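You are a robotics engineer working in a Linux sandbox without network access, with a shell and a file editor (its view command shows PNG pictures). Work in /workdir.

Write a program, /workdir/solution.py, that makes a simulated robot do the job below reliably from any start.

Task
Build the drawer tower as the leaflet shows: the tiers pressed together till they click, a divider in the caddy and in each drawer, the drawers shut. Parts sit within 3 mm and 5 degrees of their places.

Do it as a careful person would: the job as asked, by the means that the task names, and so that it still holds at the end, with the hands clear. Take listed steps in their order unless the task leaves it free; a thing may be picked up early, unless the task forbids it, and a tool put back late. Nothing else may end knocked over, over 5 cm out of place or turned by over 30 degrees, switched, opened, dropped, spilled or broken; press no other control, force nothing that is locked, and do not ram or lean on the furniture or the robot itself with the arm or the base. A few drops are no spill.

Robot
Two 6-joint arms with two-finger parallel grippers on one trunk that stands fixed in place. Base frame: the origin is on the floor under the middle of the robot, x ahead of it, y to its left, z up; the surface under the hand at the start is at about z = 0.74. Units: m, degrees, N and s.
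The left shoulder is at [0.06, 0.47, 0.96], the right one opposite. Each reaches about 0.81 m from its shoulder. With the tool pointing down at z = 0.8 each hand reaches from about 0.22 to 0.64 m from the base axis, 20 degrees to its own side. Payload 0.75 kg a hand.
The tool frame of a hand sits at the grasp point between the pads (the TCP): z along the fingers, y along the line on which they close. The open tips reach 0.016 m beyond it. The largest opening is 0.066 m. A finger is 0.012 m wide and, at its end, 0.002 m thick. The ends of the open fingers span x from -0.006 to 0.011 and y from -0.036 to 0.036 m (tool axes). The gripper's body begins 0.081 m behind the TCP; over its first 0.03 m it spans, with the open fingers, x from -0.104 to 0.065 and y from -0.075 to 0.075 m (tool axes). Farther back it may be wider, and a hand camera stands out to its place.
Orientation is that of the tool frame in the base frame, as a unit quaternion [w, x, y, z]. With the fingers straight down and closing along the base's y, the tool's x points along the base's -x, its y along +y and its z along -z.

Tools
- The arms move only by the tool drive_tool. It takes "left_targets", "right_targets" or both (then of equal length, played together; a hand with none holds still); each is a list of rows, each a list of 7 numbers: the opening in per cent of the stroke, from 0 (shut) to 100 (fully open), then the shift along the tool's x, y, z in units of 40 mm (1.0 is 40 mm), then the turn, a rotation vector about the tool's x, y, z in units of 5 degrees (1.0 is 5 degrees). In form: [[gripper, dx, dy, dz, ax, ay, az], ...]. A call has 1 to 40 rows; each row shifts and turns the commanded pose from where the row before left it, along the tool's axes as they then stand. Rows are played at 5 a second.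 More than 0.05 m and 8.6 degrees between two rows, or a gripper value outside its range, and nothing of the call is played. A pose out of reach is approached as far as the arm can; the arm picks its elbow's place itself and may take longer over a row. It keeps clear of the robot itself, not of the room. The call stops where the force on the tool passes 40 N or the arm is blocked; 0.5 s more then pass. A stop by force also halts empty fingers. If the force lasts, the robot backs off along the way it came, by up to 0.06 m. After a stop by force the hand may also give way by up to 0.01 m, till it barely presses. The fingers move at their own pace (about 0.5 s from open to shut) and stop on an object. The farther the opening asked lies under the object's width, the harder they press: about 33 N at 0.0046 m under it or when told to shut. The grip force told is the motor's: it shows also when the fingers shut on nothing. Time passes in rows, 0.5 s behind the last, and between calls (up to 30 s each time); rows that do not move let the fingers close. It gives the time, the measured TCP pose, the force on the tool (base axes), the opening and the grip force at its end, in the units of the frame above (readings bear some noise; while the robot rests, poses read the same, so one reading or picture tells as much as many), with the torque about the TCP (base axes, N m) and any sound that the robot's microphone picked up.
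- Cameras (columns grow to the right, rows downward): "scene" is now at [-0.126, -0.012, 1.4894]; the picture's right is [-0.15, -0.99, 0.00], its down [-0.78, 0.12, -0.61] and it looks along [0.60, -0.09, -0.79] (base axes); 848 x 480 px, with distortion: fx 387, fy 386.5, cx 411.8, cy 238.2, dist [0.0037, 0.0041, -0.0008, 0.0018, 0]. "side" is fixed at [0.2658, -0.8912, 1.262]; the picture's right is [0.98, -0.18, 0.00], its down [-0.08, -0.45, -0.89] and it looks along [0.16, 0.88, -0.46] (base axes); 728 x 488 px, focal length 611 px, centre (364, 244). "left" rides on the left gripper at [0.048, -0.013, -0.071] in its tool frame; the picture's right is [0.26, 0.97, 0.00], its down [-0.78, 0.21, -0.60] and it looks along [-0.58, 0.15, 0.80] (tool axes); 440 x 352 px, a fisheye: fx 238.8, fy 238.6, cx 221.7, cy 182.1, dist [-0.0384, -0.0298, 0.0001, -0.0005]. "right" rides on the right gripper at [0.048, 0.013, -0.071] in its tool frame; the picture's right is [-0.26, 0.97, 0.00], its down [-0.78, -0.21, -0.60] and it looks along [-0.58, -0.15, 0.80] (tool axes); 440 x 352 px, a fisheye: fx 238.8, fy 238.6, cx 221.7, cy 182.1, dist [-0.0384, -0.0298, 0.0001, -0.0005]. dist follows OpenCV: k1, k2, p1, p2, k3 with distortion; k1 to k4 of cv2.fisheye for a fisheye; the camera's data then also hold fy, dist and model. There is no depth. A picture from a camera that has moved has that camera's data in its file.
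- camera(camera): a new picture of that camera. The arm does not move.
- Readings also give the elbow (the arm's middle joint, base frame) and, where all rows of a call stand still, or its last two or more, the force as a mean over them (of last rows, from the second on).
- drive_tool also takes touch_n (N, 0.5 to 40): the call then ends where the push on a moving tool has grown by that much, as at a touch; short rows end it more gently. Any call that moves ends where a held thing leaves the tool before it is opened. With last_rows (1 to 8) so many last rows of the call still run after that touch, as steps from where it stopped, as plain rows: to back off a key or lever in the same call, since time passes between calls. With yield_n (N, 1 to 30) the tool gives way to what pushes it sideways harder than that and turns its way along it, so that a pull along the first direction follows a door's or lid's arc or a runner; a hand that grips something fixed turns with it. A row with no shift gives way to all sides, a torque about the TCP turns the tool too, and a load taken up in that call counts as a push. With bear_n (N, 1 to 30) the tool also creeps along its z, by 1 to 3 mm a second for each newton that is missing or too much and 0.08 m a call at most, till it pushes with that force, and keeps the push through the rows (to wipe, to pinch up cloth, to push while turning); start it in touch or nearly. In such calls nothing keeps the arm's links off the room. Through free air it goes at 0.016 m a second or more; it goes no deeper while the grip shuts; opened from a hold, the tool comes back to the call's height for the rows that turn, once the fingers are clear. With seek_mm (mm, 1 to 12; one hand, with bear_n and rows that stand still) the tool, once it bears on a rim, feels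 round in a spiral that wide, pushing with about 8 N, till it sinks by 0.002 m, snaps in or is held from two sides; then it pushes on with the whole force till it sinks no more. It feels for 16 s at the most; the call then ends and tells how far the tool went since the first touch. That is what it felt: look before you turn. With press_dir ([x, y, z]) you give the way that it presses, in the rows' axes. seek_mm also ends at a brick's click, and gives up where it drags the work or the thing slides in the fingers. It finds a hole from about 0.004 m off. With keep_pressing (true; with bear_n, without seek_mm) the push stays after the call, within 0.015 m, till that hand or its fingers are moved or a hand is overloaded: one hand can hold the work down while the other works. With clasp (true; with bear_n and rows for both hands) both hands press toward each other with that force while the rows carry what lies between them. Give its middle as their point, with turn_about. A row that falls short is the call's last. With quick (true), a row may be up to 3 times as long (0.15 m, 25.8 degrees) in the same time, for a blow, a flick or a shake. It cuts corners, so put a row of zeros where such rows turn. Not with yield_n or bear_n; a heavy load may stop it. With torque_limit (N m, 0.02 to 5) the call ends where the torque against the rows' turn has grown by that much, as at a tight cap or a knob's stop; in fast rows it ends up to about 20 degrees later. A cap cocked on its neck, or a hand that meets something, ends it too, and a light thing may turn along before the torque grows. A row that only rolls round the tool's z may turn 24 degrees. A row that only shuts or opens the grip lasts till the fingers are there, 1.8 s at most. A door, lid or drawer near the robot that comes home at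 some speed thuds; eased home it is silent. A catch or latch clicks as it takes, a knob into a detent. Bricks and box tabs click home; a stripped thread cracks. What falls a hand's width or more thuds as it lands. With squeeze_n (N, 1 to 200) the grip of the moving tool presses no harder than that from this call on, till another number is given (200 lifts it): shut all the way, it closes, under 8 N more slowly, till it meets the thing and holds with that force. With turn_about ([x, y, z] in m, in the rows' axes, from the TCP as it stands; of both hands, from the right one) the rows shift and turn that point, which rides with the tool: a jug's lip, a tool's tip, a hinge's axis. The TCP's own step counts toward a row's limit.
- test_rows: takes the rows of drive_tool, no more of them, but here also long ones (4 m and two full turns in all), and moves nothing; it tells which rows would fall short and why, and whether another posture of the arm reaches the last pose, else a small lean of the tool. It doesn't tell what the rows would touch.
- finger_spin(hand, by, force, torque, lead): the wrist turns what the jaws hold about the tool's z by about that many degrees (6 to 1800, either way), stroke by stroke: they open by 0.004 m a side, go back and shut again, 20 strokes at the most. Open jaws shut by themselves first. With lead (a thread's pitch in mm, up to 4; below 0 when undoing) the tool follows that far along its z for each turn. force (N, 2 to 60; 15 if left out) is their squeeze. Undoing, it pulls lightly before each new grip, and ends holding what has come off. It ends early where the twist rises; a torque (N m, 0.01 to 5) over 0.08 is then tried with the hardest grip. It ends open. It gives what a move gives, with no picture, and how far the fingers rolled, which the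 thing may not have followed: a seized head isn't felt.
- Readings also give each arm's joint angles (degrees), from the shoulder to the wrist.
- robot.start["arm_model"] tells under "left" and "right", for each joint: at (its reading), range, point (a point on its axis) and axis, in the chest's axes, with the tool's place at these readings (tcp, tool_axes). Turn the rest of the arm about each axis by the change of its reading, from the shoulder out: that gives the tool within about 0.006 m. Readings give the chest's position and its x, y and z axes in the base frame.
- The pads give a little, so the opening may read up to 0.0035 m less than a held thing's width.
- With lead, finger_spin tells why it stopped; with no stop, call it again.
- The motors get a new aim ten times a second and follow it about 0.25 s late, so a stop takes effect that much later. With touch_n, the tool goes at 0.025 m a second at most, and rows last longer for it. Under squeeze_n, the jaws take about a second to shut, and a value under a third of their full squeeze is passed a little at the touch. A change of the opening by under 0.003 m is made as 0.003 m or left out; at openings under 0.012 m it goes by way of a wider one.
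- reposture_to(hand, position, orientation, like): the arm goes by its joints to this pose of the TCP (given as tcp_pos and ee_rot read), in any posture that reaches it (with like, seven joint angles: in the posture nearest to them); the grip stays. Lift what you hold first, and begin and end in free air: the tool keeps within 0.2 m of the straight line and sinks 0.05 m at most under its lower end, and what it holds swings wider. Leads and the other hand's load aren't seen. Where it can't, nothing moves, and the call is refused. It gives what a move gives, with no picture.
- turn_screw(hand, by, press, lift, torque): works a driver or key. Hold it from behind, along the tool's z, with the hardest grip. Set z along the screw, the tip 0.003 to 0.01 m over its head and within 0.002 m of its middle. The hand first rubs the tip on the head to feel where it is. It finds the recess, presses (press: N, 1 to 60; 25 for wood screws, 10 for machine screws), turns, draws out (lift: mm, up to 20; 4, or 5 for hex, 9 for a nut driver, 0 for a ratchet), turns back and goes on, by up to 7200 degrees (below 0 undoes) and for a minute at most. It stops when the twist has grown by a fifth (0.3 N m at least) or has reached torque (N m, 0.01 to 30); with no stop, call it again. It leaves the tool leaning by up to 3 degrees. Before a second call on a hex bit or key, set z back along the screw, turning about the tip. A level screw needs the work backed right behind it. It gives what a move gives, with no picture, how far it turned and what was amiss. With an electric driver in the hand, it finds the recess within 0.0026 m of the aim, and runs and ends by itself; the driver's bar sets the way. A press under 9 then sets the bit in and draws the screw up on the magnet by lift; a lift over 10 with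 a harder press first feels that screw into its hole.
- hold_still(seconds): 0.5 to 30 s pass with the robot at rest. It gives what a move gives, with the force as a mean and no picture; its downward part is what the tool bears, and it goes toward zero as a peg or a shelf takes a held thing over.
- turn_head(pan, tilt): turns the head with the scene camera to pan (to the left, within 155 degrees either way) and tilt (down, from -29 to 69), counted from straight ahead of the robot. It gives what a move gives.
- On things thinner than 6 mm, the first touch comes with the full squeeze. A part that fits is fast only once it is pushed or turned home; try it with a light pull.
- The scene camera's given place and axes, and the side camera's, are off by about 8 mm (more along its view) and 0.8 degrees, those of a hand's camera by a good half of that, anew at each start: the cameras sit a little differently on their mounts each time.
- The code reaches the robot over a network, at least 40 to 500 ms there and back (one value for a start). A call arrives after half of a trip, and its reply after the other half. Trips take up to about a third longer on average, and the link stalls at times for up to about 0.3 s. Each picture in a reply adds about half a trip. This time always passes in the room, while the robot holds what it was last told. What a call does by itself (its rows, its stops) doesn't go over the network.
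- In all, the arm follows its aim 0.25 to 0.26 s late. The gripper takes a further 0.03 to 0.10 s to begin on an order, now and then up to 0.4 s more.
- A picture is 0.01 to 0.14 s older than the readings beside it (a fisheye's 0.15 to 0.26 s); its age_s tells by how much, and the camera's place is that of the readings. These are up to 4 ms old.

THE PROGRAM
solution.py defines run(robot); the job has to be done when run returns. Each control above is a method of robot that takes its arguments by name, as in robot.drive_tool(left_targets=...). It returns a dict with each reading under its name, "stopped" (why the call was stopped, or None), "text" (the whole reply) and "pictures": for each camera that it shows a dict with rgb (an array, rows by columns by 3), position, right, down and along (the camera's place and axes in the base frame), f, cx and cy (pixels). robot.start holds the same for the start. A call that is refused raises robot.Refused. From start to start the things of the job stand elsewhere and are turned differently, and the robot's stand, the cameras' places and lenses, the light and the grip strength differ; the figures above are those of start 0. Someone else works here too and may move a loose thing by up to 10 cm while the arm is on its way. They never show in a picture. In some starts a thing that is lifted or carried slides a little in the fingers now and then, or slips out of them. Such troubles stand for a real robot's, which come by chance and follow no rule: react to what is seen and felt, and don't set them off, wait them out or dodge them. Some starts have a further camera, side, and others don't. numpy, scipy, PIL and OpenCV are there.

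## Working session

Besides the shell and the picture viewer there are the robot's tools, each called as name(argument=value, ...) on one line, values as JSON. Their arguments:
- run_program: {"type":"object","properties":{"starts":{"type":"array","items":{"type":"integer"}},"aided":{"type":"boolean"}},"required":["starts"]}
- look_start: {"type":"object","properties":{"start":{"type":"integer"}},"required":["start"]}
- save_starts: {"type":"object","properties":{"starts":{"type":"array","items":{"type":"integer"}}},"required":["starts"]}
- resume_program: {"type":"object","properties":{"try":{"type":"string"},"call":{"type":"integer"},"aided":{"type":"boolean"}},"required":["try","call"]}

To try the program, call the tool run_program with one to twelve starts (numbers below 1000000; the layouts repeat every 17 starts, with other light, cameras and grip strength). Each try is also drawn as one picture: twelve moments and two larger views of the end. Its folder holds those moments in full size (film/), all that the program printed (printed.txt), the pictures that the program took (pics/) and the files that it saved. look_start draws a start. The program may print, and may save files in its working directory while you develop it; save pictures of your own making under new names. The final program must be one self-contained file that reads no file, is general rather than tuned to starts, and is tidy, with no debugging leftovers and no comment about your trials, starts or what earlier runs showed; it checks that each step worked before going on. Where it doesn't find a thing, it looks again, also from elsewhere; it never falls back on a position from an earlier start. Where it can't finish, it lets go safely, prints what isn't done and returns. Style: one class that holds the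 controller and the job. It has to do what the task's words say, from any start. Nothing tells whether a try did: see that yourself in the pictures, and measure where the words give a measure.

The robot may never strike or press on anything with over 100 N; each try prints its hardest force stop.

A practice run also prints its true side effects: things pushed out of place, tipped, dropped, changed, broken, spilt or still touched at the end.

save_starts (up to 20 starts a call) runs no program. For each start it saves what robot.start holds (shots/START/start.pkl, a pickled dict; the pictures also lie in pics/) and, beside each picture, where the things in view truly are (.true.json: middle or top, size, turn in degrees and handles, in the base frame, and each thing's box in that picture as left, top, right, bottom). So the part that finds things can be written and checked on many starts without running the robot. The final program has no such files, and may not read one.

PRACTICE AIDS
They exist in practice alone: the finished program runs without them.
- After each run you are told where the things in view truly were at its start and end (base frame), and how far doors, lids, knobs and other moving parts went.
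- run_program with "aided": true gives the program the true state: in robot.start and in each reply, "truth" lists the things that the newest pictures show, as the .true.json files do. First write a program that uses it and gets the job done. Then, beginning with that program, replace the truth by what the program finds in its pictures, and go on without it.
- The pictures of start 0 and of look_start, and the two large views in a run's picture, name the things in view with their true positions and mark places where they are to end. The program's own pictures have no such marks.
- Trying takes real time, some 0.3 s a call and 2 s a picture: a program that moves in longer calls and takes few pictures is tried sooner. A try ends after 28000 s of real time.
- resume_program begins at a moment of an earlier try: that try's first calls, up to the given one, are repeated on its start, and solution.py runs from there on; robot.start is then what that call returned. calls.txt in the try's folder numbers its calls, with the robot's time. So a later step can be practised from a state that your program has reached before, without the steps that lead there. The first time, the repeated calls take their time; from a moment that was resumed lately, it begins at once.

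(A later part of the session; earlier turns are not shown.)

run_program(starts=[34,35,36,38,39,40,41,43,44,45,46,48], aided=true)

```text
start 34: the program ran to its end; ended at 374 s after 126 calls; force stops 1, the hardest at 40 N; side effects: tower drawer0 is still touched; picture: runs/033_start34/film.png
truly, at the start (base frame, m): small cream drawer middle [0.388, 0.112, 0.773], turned 83.0 degrees; low purple divider middle [0.501, 0.124, 0.767], turned -102.0 degrees; small cream drawer middle [0.435, 0.315, 0.773], turned 81.0 degrees; low purple divider middle [0.548, 0.114, 0.767], turned -102.0 degrees; small cream drawer middle [0.578, 0.276, 0.773], turned 172.0 degrees; low purple divider middle [0.595, 0.104, 0.767], turned -102.0 degrees; tall yellow divider middle [0.486, -0.19, 0.776], turned -102.0 degrees; pink casing middle [0.319, -0.362, 0.778], turned -40.0 degrees; teal casing middle [0.36, -0.165, 0.778], turned 60.0 degrees; white brush caddy middle [0.483, -0.411, 0.786], turned -19.0 degrees; grey work board middle [0.43, -0.02, 0.752], turned -102.0 degrees; white casing middle [0.474, -0.029, 0.778], turned -102.0 degrees
truly, at the end (base frame, m): small cream drawer middle [0.309, 0.397, 1.049], turned 177.0 degrees; low purple divider middle [0.501, 0.124, 0.767], turned -102.0 degrees; small cream drawer middle [0.435, 0.315, 0.773], turned 81.0 degrees; low purple divider middle [0.548, 0.114, 0.767], turned -102.0 degrees; small cream drawer middle [0.578, 0.276, 0.773], turned 172.0 degrees; low purple divider middle [0.595, 0.104, 0.767], turned -102.0 degrees; tall yellow divider middle [0.486, -0.19, 0.776], turned -102.0 degrees; pink casing middle [0.319, -0.362, 0.778], turned -40.0 degrees; teal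 casing middle [0.36, -0.165, 0.778], turned 60.0 degrees; white brush caddy middle [0.483, -0.411, 0.786], turned -19.0 degrees; white casing middle [0.356, -0.008, 0.779], turned -180.0 degrees; grey work board middle [0.43, -0.02, 0.752], turned -102.0 degrees; drawer tower leaflet middle [0.785, -0.062, 0.873], turned -108.0 degrees
80 Trouble: the right arm does not arrive.
92 Trouble: the left arm stopped: stopped in row 1 (left hand): the force on the tool passed its limit at 40 N (t
99 Trouble: there is no free place for the drawer 1.
105 Trouble: there is no free place for the drawer 1.
111 Trouble: there is no free place for the drawer 1.
117 Trouble: there is no free place for the drawer 1.
123 Trouble: there is no free place for the drawer 1.
124 Trouble: there is no free place for the drawer 1.
125 Trouble: there is no free place for the drawer 1.
126 Trouble: there is no free place for the drawer 1.
126 Not done: the drawer in the white casing, the divider in the white casing, the pink casing on the white casing

start 35: the program ran to its end; ended at 1130 s after 638 calls; force stops 0; side effects: none; picture: runs/033_start35/film.png
truly, at the start (base frame, m): small cream drawer middle [0.367, 0.158, 0.773], turned 152.0 degrees; low purple divider middle [0.518, 0.12, 0.767], turned -100.0 degrees; small cream drawer middle [0.428, 0.347, 0.773], turned 65.0 degrees; low purple divider middle [0.565, 0.111, 0.767], turned -100.0 degrees; small cream drawer middle [0.593, 0.277, 0.773], turned 61.0 degrees; low purple divider middle [0.612, 0.103, 0.767], turned -100.0 degrees; tall yellow divider middle [0.512, -0.194, 0.776], turned -100.0 degrees; pink casing middle [0.318, -0.393, 0.776], turned -155.0 degrees; teal casing middle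 [0.338, -0.044, 0.778], turned -107.0 degrees; white brush caddy middle [0.513, -0.393, 0.786], turned 35.0 degrees; grey work board middle [0.451, -0.026, 0.752], turned -100.0 degrees; white casing middle [0.495, -0.034, 0.778], turned -100.0 degrees
truly, at the end (base frame, m): small cream drawer middle [0.365, -0.011, 0.781], turned 177.0 degrees; low purple divider middle [0.364, -0.024, 0.778], turned -3.0 degrees; small cream drawer middle [0.364, -0.011, 0.827], turned 177.0 degrees; low purple divider middle [0.363, -0.025, 0.825], turned -3.0 degrees; small cream drawer middle [0.365, -0.011, 0.873], turned 177.0 degrees; low purple divider middle [0.364, -0.024, 0.871], turned -3.0 degrees; tall yellow divider middle [0.362, -0.032, 0.922], turned 177.0 degrees; pink casing middle [0.363, -0.024, 0.825], turned 177.0 degrees; teal casing middle [0.363, -0.024, 0.871], turned 177.0 degrees; white brush caddy middle [0.363, -0.024, 0.925], turned 177.0 degrees

start 36: the program ran to its end; ended at 796 s after 337 calls; force stops 0; side effects: none; picture: runs/033_start36/film.png
truly, at the start (base frame, m): small cream drawer middle [0.378, 0.095, 0.773], turned -124.0 degrees; low purple divider middle [0.536, 0.103, 0.767], turned -104.0 degrees; small cream drawer middle [0.465, 0.338, 0.773], turned 25.0 degrees; low purple divider middle [0.582, 0.092, 0.767], turned -104.0 degrees; small cream drawer middle [0.613, 0.228, 0.773], turned -102.0 degrees; low purple divider middle [0.629, 0.08, 0.767], turned -104.0 degrees; tall yellow divider middle [0.51, -0.21, 0.776], turned -104.0 degrees; pink casing middle [0.286, -0.363, 0.778], turned -122.0 degrees; teal casing middle [0.326, -0.151, 0.778], turned 170.0 degrees;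 white brush caddy middle [0.5, -0.425, 0.786], turned -144.0 degrees; grey work board middle [0.46, -0.038, 0.752], turned -104.0 degrees; white casing middle [0.504, -0.049, 0.778], turned -104.0 degrees
truly, at the end (base frame, m): small cream drawer middle [0.388, 0.0, 0.781], turned 178.0 degrees; low purple divider middle [0.388, -0.013, 0.778], turned -2.0 degrees; small cream drawer middle [0.465, 0.338, 0.773], turned 25.0 degrees; low purple divider middle [0.606, 0.165, 0.754], turned -106.0 degrees; small cream drawer middle [0.388, 0.0, 0.827], turned 178.0 degrees; low purple divider middle [0.628, 0.08, 0.767], turned -104.0 degrees; tall yellow divider middle [0.51, -0.21, 0.776], turned -104.0 degrees; pink casing middle [0.387, -0.013, 0.825], turned 178.0 degrees; teal casing middle [0.326, -0.151, 0.778], turned 170.0 degrees; white brush caddy middle [0.5, -0.425, 0.786], turned -144.0 degrees
290 Trouble: the left arm stopped: stopped in row 1 (left hand): the held thing left the tool; the commanded pose 
301 Trouble: the purple divider 1 is not where it should be.
308 Trouble: the purple divider 1 is not where it should be.
315 Trouble: the purple divider 1 is not where it should be.
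322 Trouble: the purple divider 1 is not where it should be.
329 Trouble: the purple divider 1 is not where it should be.
336 Trouble: the purple divider 1 is not where it should be.
337 Not done: the divider in the pink casing, the teal casing on the pink casing, the drawer in the teal casing, t

start 38: the program ran to its end; ended at 1124 s after 524 calls; force stops 0; side effects: none; picture: runs/033_start38/film.png
truly, at the start (base frame, m): small cream drawer middle [0.431, 0.183, 0.773], turned -89.0 degrees; low purple divider middle [0.553, 0.169, 0.767], turned -92.0 degrees; small cream drawer middle [0.426, 0.362, 0.773], turned 139.0 degrees; low purple divider middle [0.601, 0.167, 0.767], turned -92.0 degrees; small cream drawer middle [0.591, 0.404, 0.77], turned -169.0 degrees; low purple divider middle [0.649, 0.165, 0.767], turned -92.0 degrees; tall yellow divider middle [0.59, -0.143, 0.776], turned -92.0 degrees; pink casing middle [0.383, -0.272, 0.778], turned -178.0 degrees; teal casing middle [0.405, -0.03, 0.778], turned -69.0 degrees; white brush caddy middle [0.582, -0.323, 0.786], turned -144.0 degrees; grey work board middle [0.507, 0.016, 0.752], turned -92.0 degrees; white casing middle [0.552, 0.014, 0.778], turned -92.0 degrees
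truly, at the end (base frame, m): small cream drawer middle [0.425, 0.0, 0.781], turned 179.0 degrees; low purple divider middle [0.426, -0.013, 0.778], turned -1.0 degrees; small cream drawer middle [0.424, -0.001, 0.827], turned 179.0 degrees; low purple divider middle [0.425, -0.015, 0.825], turned -1.0 degrees; small cream drawer middle [0.424, -0.002, 0.873], turned 179.0 degrees; low purple divider middle [0.651, 0.207, 0.767], turned -92.0 degrees; tall yellow divider middle [0.59, -0.143, 0.776], turned -92.0 degrees; pink casing middle [0.425, -0.015, 0.825], turned 179.0 degrees; teal casing middle [0.425, -0.015, 0.871], turned 179.0 degrees; white brush caddy middle [0.582, -0.323, 0.786], turned -144.0 degrees
481 Trouble: the purple divider 3 is not where it should be.
487 Trouble: the purple divider 3 is not where it should be.
494 Trouble: the purple divider 3 is not where it should be.
501 Trouble: the purple divider 3 is not where it should be.
508 Trouble: the purple divider 3 is not where it should be.
515 Trouble: the purple divider 3 is not where it should be.
522 Trouble: the purple divider 3 is not where it should be.
524 Not done: the divider in the teal casing, the caddy on the teal casing, the divider in the caddy, shutting the

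start 39: the program ran to its end; ended at 1366 s after 661 calls; force stops 0; side effects: none; picture: runs/033_start39/film.png
truly, at the start (base frame, m): small cream drawer middle [0.374, 0.13, 0.773], turned -12.0 degrees; low purple divider middle [0.511, 0.231, 0.767], turned -98.0 degrees; small cream drawer middle [0.394, 0.407, 0.773], turned 129.0 degrees; low purple divider middle [0.559, 0.225, 0.767], turned -98.0 degrees; small cream drawer middle [0.574, 0.363, 0.773], turned -96.0 degrees; low purple divider middle [0.607, 0.218, 0.767], turned -98.0 degrees; tall yellow divider middle [0.52, -0.083, 0.776], turned -98.0 degrees; pink casing middle [0.313, -0.205, 0.778], turned 89.0 degrees; teal casing middle [0.33, -0.046, 0.778], turned -42.0 degrees; white brush caddy middle [0.533, -0.283, 0.786], turned -161.0 degrees; grey work board middle [0.452, 0.082, 0.752], turned -98.0 degrees; white casing middle [0.496, 0.076, 0.778], turned -98.0 degrees
truly, at the end (base frame, m): small cream drawer middle [0.364, -0.009, 0.781], turned 176.0 degrees; low purple divider middle [0.363, -0.023, 0.778], turned -4.0 degrees; small cream drawer middle [0.363, -0.009, 0.827], turned 176.0 degrees; low purple divider middle [0.362, -0.022, 0.825], turned -4.0 degrees; small cream drawer middle [0.363, -0.009, 0.873], turned 177.0 degrees; low purple divider middle [0.362, -0.022, 0.871], turned -3.0 degrees; tall yellow divider middle [0.361, -0.03, 0.922], turned 177.0 degrees; pink casing middle [0.362, -0.022, 0.825], turned 176.0 degrees; teal casing middle [0.362, -0.022, 0.871], turned 177.0 degrees; white brush caddy middle [0.362, -0.022, 0.925], turned 177.0 degrees
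88 Trouble: the drawer 3 is not where it should be.
622 Trouble: the drawer 2 is not shut.

start 40: the program ran to its end; ended at 1599 s after 767 calls; force stops 0; side effects: none; picture: runs/033_start40/film.png
truly, at the start (base frame, m): small cream drawer middle [0.389, 0.204, 0.773], turned -90.0 degrees; low purple divider middle [0.512, 0.188, 0.767], turned -93.0 degrees; small cream drawer middle [0.371, 0.428, 0.771], turned -122.0 degrees; low purple divider middle [0.56, 0.185, 0.767], turned -93.0 degrees; small cream drawer middle [0.555, 0.34, 0.773], turned 29.0 degrees; low purple divider middle [0.608, 0.182, 0.767], turned -93.0 degrees; tall yellow divider middle [0.544, -0.125, 0.776], turned -93.0 degrees; pink casing middle [0.472, -0.352, 0.776], turned 15.0 degrees; teal casing middle [0.37, -0.103, 0.778], turned 4.0 degrees; white brush caddy middle [0.632, -0.316, 0.783], turned 138.0 degrees; grey work board middle [0.463, 0.035, 0.752], turned -93.0 degrees; white casing middle [0.508, 0.033, 0.778], turned -93.0 degrees
truly, at the end (base frame, m): small cream drawer middle [0.368, 0.008, 0.781], turned -179.0 degrees; low purple divider middle [0.369, -0.006, 0.778], turned 1.0 degrees; small cream drawer middle [0.369, 0.008, 0.873], turned -180.0 degrees; low purple divider middle [0.368, -0.006, 0.825], turned 1.0 degrees; small cream drawer middle [0.369, 0.008, 0.827], turned -179.0 degrees; low purple divider middle [0.37, -0.005, 0.871], turned 0.0 degrees; tall yellow divider middle [0.368, -0.013, 0.922], turned -180.0 degrees; pink casing middle [0.369, -0.005, 0.825], turned -179.0 degrees; teal casing middle [0.369, -0.005, 0.871], turned -180.0 degrees; white brush caddy middle [0.369, -0.005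, 0.925], turned -180.0 degrees
236 Trouble: the drawer 2 has slipped out of the fingers.
457 Trouble: there is no way to take the purple divider 3.
463 Trouble: there is no way to take the purple divider 3.
533 Trouble: the purple divider 3 is not where it should be.
631 Trouble: the caddy sits on the rim of the teal casing.
655 Trouble: the caddy is not where it should be.

start 41: the program ran to its end; ended at 1314 s after 668 calls; force stops 0; side effects: none; picture: runs/033_start41/film.png
truly, at the start (base frame, m): small cream drawer middle [0.344, 0.114, 0.773], turned -52.0 degrees; low purple divider middle [0.487, 0.178, 0.767], turned -89.0 degrees; small cream drawer middle [0.316, 0.382, 0.773], turned 15.0 degrees; low purple divider middle [0.535, 0.179, 0.767], turned -89.0 degrees; small cream drawer middle [0.518, 0.413, 0.77], turned -84.0 degrees; low purple divider middle [0.583, 0.18, 0.767], turned -89.0 degrees; tall yellow divider middle [0.543, -0.131, 0.776], turned -89.0 degrees; pink casing middle [0.399, -0.285, 0.778], turned -152.0 degrees; teal casing middle [0.415, -0.125, 0.778], turned 152.0 degrees; white brush caddy middle [0.591, -0.342, 0.786], turned 63.0 degrees; grey work board middle [0.45, 0.022, 0.752], turned -89.0 degrees; white casing middle [0.495, 0.023, 0.778], turned -89.0 degrees; towel middle [0.787, 0.479, 0.766], its own corners [[0.794, 0.386, 0.743], [0.849, 0.475, 0.743], [0.838, 0.592, 0.743], [0.735, 0.401, 0.773]], 20% lying open
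truly, at the end (base frame, m): small cream drawer middle [0.367, -0.022, 0.781], turned -176.0 degrees; low purple divider middle [0.368, -0.036, 0.778], turned 4.0 degrees; small cream drawer middle [0.366, -0.022, 0.827], turned -176.0 degrees; low purple divider middle [0.367, -0.036, 0.825], turned 4.0 degrees; small cream drawer middle [0.368, -0.022, 0.873], turned -176.0 degrees; low purple divider middle [0.368, -0.035, 0.871], turned 4.0 degrees; tall yellow divider middle [0.368, -0.043, 0.922], turned -176.0 degrees; pink casing middle [0.368, -0.035, 0.825], turned -176.0 degrees; teal casing middle [0.368, -0.035, 0.871], turned -176.0 degrees; white brush caddy middle [0.368, -0.035, 0.925], turned -176.0 degrees
219 Trouble: the teal casing is not where it should be.
365 Trouble: the teal casing sits on the rim of the pink casing.
541 Trouble: the caddy sits on the rim of the teal casing.

start 43: the program ran to its end; ended at 1482 s after 667 calls; force stops 0; side effects: none; picture: runs/033_start43/film.png
truly, at the start (base frame, m): small cream drawer middle [0.451, 0.153, 0.773], turned 12.0 degrees; low purple divider middle [0.525, 0.178, 0.767], turned -89.0 degrees; small cream drawer middle [0.384, 0.406, 0.771], turned 117.0 degrees; low purple divider middle [0.573, 0.178, 0.767], turned -89.0 degrees; small cream drawer middle [0.568, 0.318, 0.773], turned -87.0 degrees; low purple divider middle [0.621, 0.179, 0.767], turned -89.0 degrees; tall yellow divider middle [0.58, -0.132, 0.776], turned -89.0 degrees; pink casing middle [0.483, -0.364, 0.776], turned -162.0 degrees; teal casing middle [0.417, -0.119, 0.778], turned -97.0 degrees; white brush caddy middle [0.659, -0.316, 0.786], turned 81.0 degrees; grey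 work board middle [0.488, 0.022, 0.752], turned -89.0 degrees; white casing middle [0.533, 0.023, 0.778], turned -89.0 degrees
truly, at the end (base frame, m): small cream drawer middle [0.417, 0.001, 0.781], turned 171.0 degrees; low purple divider middle [0.415, -0.013, 0.778], turned -9.0 degrees; small cream drawer middle [0.416, 0.001, 0.873], turned 171.0 degrees; small cream drawer middle [0.416, 0.001, 0.827], turned 171.0 degrees; tall yellow divider middle [0.413, -0.019, 0.922], turned 171.0 degrees; pink casing middle [0.414, -0.012, 0.825], turned 171.0 degrees; teal casing middle [0.414, -0.012, 0.871], turned 171.0 degrees; white brush caddy middle [0.414, -0.012, 0.925], turned 171.0 degrees
350 Trouble: the teal casing sits on the rim of the pink casing.
387 Trouble: the teal casing sits on the rim of the pink casing.

start 44: the program ran to its end; ended at 1532 s after 669 calls; force stops 0; side effects: none; picture: runs/033_start44/film.png
truly, at the start (base frame, m): small cream drawer middle [0.392, 0.094, 0.773], turned -146.0 degrees; low purple divider middle [0.535, 0.18, 0.767], turned -90.0 degrees; small cream drawer middle [0.441, 0.34, 0.773], turned -45.0 degrees; low purple divider middle [0.583, 0.18, 0.767], turned -90.0 degrees; small cream drawer middle [0.601, 0.415, 0.769], turned 93.0 degrees; low purple divider middle [0.631, 0.18, 0.767], turned -90.0 degrees; tall yellow divider middle [0.585, -0.13, 0.776], turned -90.0 degrees; pink casing middle [0.402, -0.366, 0.775], turned -111.0 degrees; teal casing middle [0.394, -0.091, 0.778], turned 71.0 degrees; white brush caddy middle [0.603, -0.358, 0.785], turned 15.0 degrees; grey work board middle [0.495, 0.025, 0.752], turned -90.0 degrees; white casing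 middle [0.54, 0.025, 0.778], turned -90.0 degrees
truly, at the end (base frame, m): small cream drawer middle [0.413, -0.008, 0.781], turned 175.0 degrees; low purple divider middle [0.412, -0.021, 0.778], turned -5.0 degrees; small cream drawer middle [0.413, -0.008, 0.827], turned 175.0 degrees; low purple divider middle [0.412, -0.021, 0.825], turned -5.0 degrees; small cream drawer middle [0.414, -0.008, 0.873], turned 175.0 degrees; low purple divider middle [0.412, -0.021, 0.871], turned -5.0 degrees; tall yellow divider middle [0.411, -0.028, 0.922], turned 175.0 degrees; pink casing middle [0.412, -0.021, 0.825], turned 175.0 degrees; teal casing middle [0.412, -0.021, 0.871], turned 175.0 degrees; white brush caddy middle [0.412, -0.021, 0.925], turned 175.0 degrees
86 Trouble: the white casing has slipped out of the fingers.
548 Trouble: the caddy sits on the rim of the teal casing.

start 45: the program ran to its end; ended at 1444 s after 672 calls; force stops 0; side effects: none; picture: runs/033_start45/film.png
truly, at the start (base frame, m): small cream drawer middle [0.415, 0.148, 0.773], turned 171.0 degrees; low purple divider middle [0.564, 0.112, 0.767], turned -102.0 degrees; small cream drawer middle [0.484, 0.336, 0.773], turned -157.0 degrees; low purple divider middle [0.611, 0.102, 0.767], turned -102.0 degrees; small cream drawer middle [0.616, 0.248, 0.773], turned -14.0 degrees; low purple divider middle [0.658, 0.092, 0.767], turned -102.0 degrees; tall yellow divider middle [0.549, -0.202, 0.776], turned -102.0 degrees; pink casing middle [0.385, -0.339, 0.778], turned 107.0 degrees; teal casing middle [0.396, -0.095, 0.778], turned 159.0 degrees; white brush caddy middle [0.543, -0.416, 0.786], turned -103.0 degrees; grey work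 board middle [0.493, -0.032, 0.752], turned -102.0 degrees; white casing middle [0.537, -0.041, 0.778], turned -102.0 degrees
truly, at the end (base frame, m): small cream drawer middle [0.408, 0.008, 0.781], turned -180.0 degrees; low purple divider middle [0.407, -0.005, 0.778], turned 0.0 degrees; small cream drawer middle [0.407, 0.008, 0.873], turned -180.0 degrees; low purple divider middle [0.408, -0.005, 0.825], turned 0.0 degrees; small cream drawer middle [0.408, 0.008, 0.827], turned -180.0 degrees; low purple divider middle [0.686, 0.168, 0.754], turned -108.0 degrees; tall yellow divider middle [0.549, -0.202, 0.776], turned -102.0 degrees; pink casing middle [0.408, -0.006, 0.825], turned -180.0 degrees; teal casing middle [0.408, -0.006, 0.871], turned -180.0 degrees; white brush caddy middle [0.543, -0.416, 0.786], turned -103.0 degrees
356 Trouble: the teal casing has slipped out of the fingers.
413 Trouble: the teal casing does not click.
450 Trouble: the teal casing sits on the rim of the pink casing.
603 Trouble: the left arm stopped: stopped in row 3 (left hand): the held thing left the tool; the commanded pose 
615 Trouble: the purple divider 3 is nowhere to be found.
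626 Trouble: the purple divider 3 is nowhere to be found.
637 Trouble: the purple divider 3 is nowhere to be found.
648 Trouble: the purple divider 3 is nowhere to be found.
659 Trouble: the purple divider 3 is nowhere to be found.
670 Trouble: the purple divider 3 is nowhere to be found.
672 Not done: the divider in the teal casing, the caddy on the teal casing, the divider in the caddy, shutting the

start 46: the program ran to its end; ended at 1155 s after 561 calls; force stops 0; side effects: none; picture: runs/033_start46/film.png
truly, at the start (base frame, m): small cream drawer middle [0.404, 0.088, 0.773], turned 56.0 degrees; low purple divider middle [0.558, 0.138, 0.767], turned -97.0 degrees; small cream drawer middle [0.439, 0.363, 0.773], turned -150.0 degrees; low purple divider middle [0.606, 0.132, 0.767], turned -97.0 degrees; small cream drawer middle [0.623, 0.354, 0.772], turned 149.0 degrees; low purple divider middle [0.654, 0.126, 0.767], turned -97.0 degrees; tall yellow divider middle [0.569, -0.176, 0.776], turned -97.0 degrees; pink casing middle [0.34, -0.379, 0.776], turned 20.0 degrees; teal casing middle [0.473, -0.217, 0.778], turned -178.0 degrees; white brush caddy middle [0.636, -0.334, 0.785], turned 106.0 degrees; grey work board middle [0.499, -0.011, 0.752], turned -97.0 degrees; white casing middle [0.544, -0.016, 0.778], turned -97.0 degrees
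truly, at the end (base frame, m): small cream drawer middle [0.401, -0.01, 0.781], turned 179.0 degrees; low purple divider middle [0.402, -0.023, 0.778], turned -1.0 degrees; small cream drawer middle [0.402, -0.012, 0.827], turned 179.0 degrees; low purple divider middle [0.402, -0.025, 0.825], turned -1.0 degrees; small cream drawer middle [0.402, -0.014, 0.873], turned 179.0 degrees; low purple divider middle [0.671, 0.194, 0.754], turned -109.0 degrees; tall yellow divider middle [0.568, -0.176, 0.776], turned -97.0 degrees; pink casing middle [0.401, -0.026, 0.825], turned 179.0 degrees; teal casing middle [0.401, -0.026, 0.871], turned 179.0 degrees; white brush caddy middle [0.637, -0.334, 0.785], turned 105.0 degrees
410 Trouble: the drawer 2 is not where it should be.
492 Trouble: the left arm stopped: stopped in row 3 (left hand): the held thing left the tool; the commanded pose 
504 Trouble: the purple divider 3 is nowhere to be found.
515 Trouble: the purple divider 3 is nowhere to be found.
526 Trouble: the purple divider 3 is nowhere to be found.
537 Trouble: the purple divider 3 is nowhere to be found.
548 Trouble: the purple divider 3 is nowhere to be found.
559 Trouble: the purple divider 3 is nowhere to be found.
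561 Not done: the divider in the teal casing, the caddy on the teal casing, the divider in the caddy, shutting the

start 48: the program ran to its end; ended at 906 s after 440 calls; force stops 0; side effects: none; picture: runs/033_start48/film.png
truly, at the start (base frame, m): small cream drawer middle [0.345, 0.104, 0.773], turned -175.0 degrees; low purple divider middle [0.491, 0.121, 0.767], turned -98.0 degrees; small cream drawer middle [0.443, 0.285, 0.773], turned -147.0 degrees; low purple divider middle [0.539, 0.114, 0.767], turned -98.0 degrees; small cream drawer middle [0.601, 0.233, 0.773], turned -112.0 degrees; low purple divider middle [0.586, 0.108, 0.767], turned -98.0 degrees; tall yellow divider middle [0.499, -0.193, 0.776], turned -98.0 degrees; pink casing middle [0.338, -0.323, 0.778], turned -78.0 degrees; teal casing middle [0.323, -0.067, 0.778], turned 176.0 degrees; white brush caddy middle [0.498, -0.389, 0.786], turned -46.0 degrees; grey work board middle [0.43, -0.028, 0.752], turned -98.0 degrees; white casing middle [0.475, -0.034, 0.778], turned -98.0 degrees
truly, at the end (base frame, m): small cream drawer middle [0.353, 0.202, 0.773], turned -151.0 degrees; low purple divider middle [0.491, 0.121, 0.767], turned -98.0 degrees; small cream drawer middle [0.443, 0.285, 0.773], turned -147.0 degrees; low purple divider middle [0.539, 0.114, 0.767], turned -98.0 degrees; small cream drawer middle [0.601, 0.233, 0.773], turned -112.0 degrees; low purple divider middle [0.586, 0.108, 0.767], turned -98.0 degrees; tall yellow divider middle [0.499, -0.192, 0.776], turned -97.0 degrees; pink casing middle [0.339, -0.346, 0.779], turned -76.0 degrees; teal casing middle [0.439, -0.181, 0.779], turned -180.0 degrees; white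 brush caddy middle [0.498, -0.389, 0.786], turned -46.0 degrees; white casing middle [0.312, -0.206, 0.778], turned -177.0 degrees
131 Trouble: the right arm does not arrive.
171 Trouble: the white casing is not where it should be.
260 Trouble: the drawer 1 does not go into the white casing.
316 Trouble: the white casing is not where it should be.
352 Trouble: there is no way to take the drawer 1.
414 Trouble: there is no way to take the drawer 1.
438 Trouble: there is no way to take the drawer 1.
440 Not done: the drawer in the white casing, the divider in the white casing, the pink casing on the white casing
```

```bash
cd /workdir; ls; ls dev; wc -l dev/src/*; ls -d */ | head -30; ls tries 2>/dev/null | tail -15
```

```text
dev
pics
runs
shots
solution.py
start0
tmp
ajar.py
base.py
bench.py
bench_make.py
build.sh
debug.py
dry.py
e1.py
e2.py
e3.py
e4.py
e5.py
f1.py
f2.py
f3.py
fake.py
g1.py
g2.py
g3.py
j1.py
j2.py
models.py
mont.py
moves.py
ov.py
plan.py
rawrel.py
resume.sh
shape.py
show.sh
slack.py
src
sub.py
sum.sh
tagmont.py
tiers.py
vis.py
  248 dev/src/1_geometry.py
  291 dev/src/2_vision.py
  376 dev/src/3_belief.py
  251 dev/src/4_motion.py
  292 dev/src/5_handling.py
  359 dev/src/6_job.py
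 1817 total
dev/
pics/
runs/
shots/
start0/
tmp/
```

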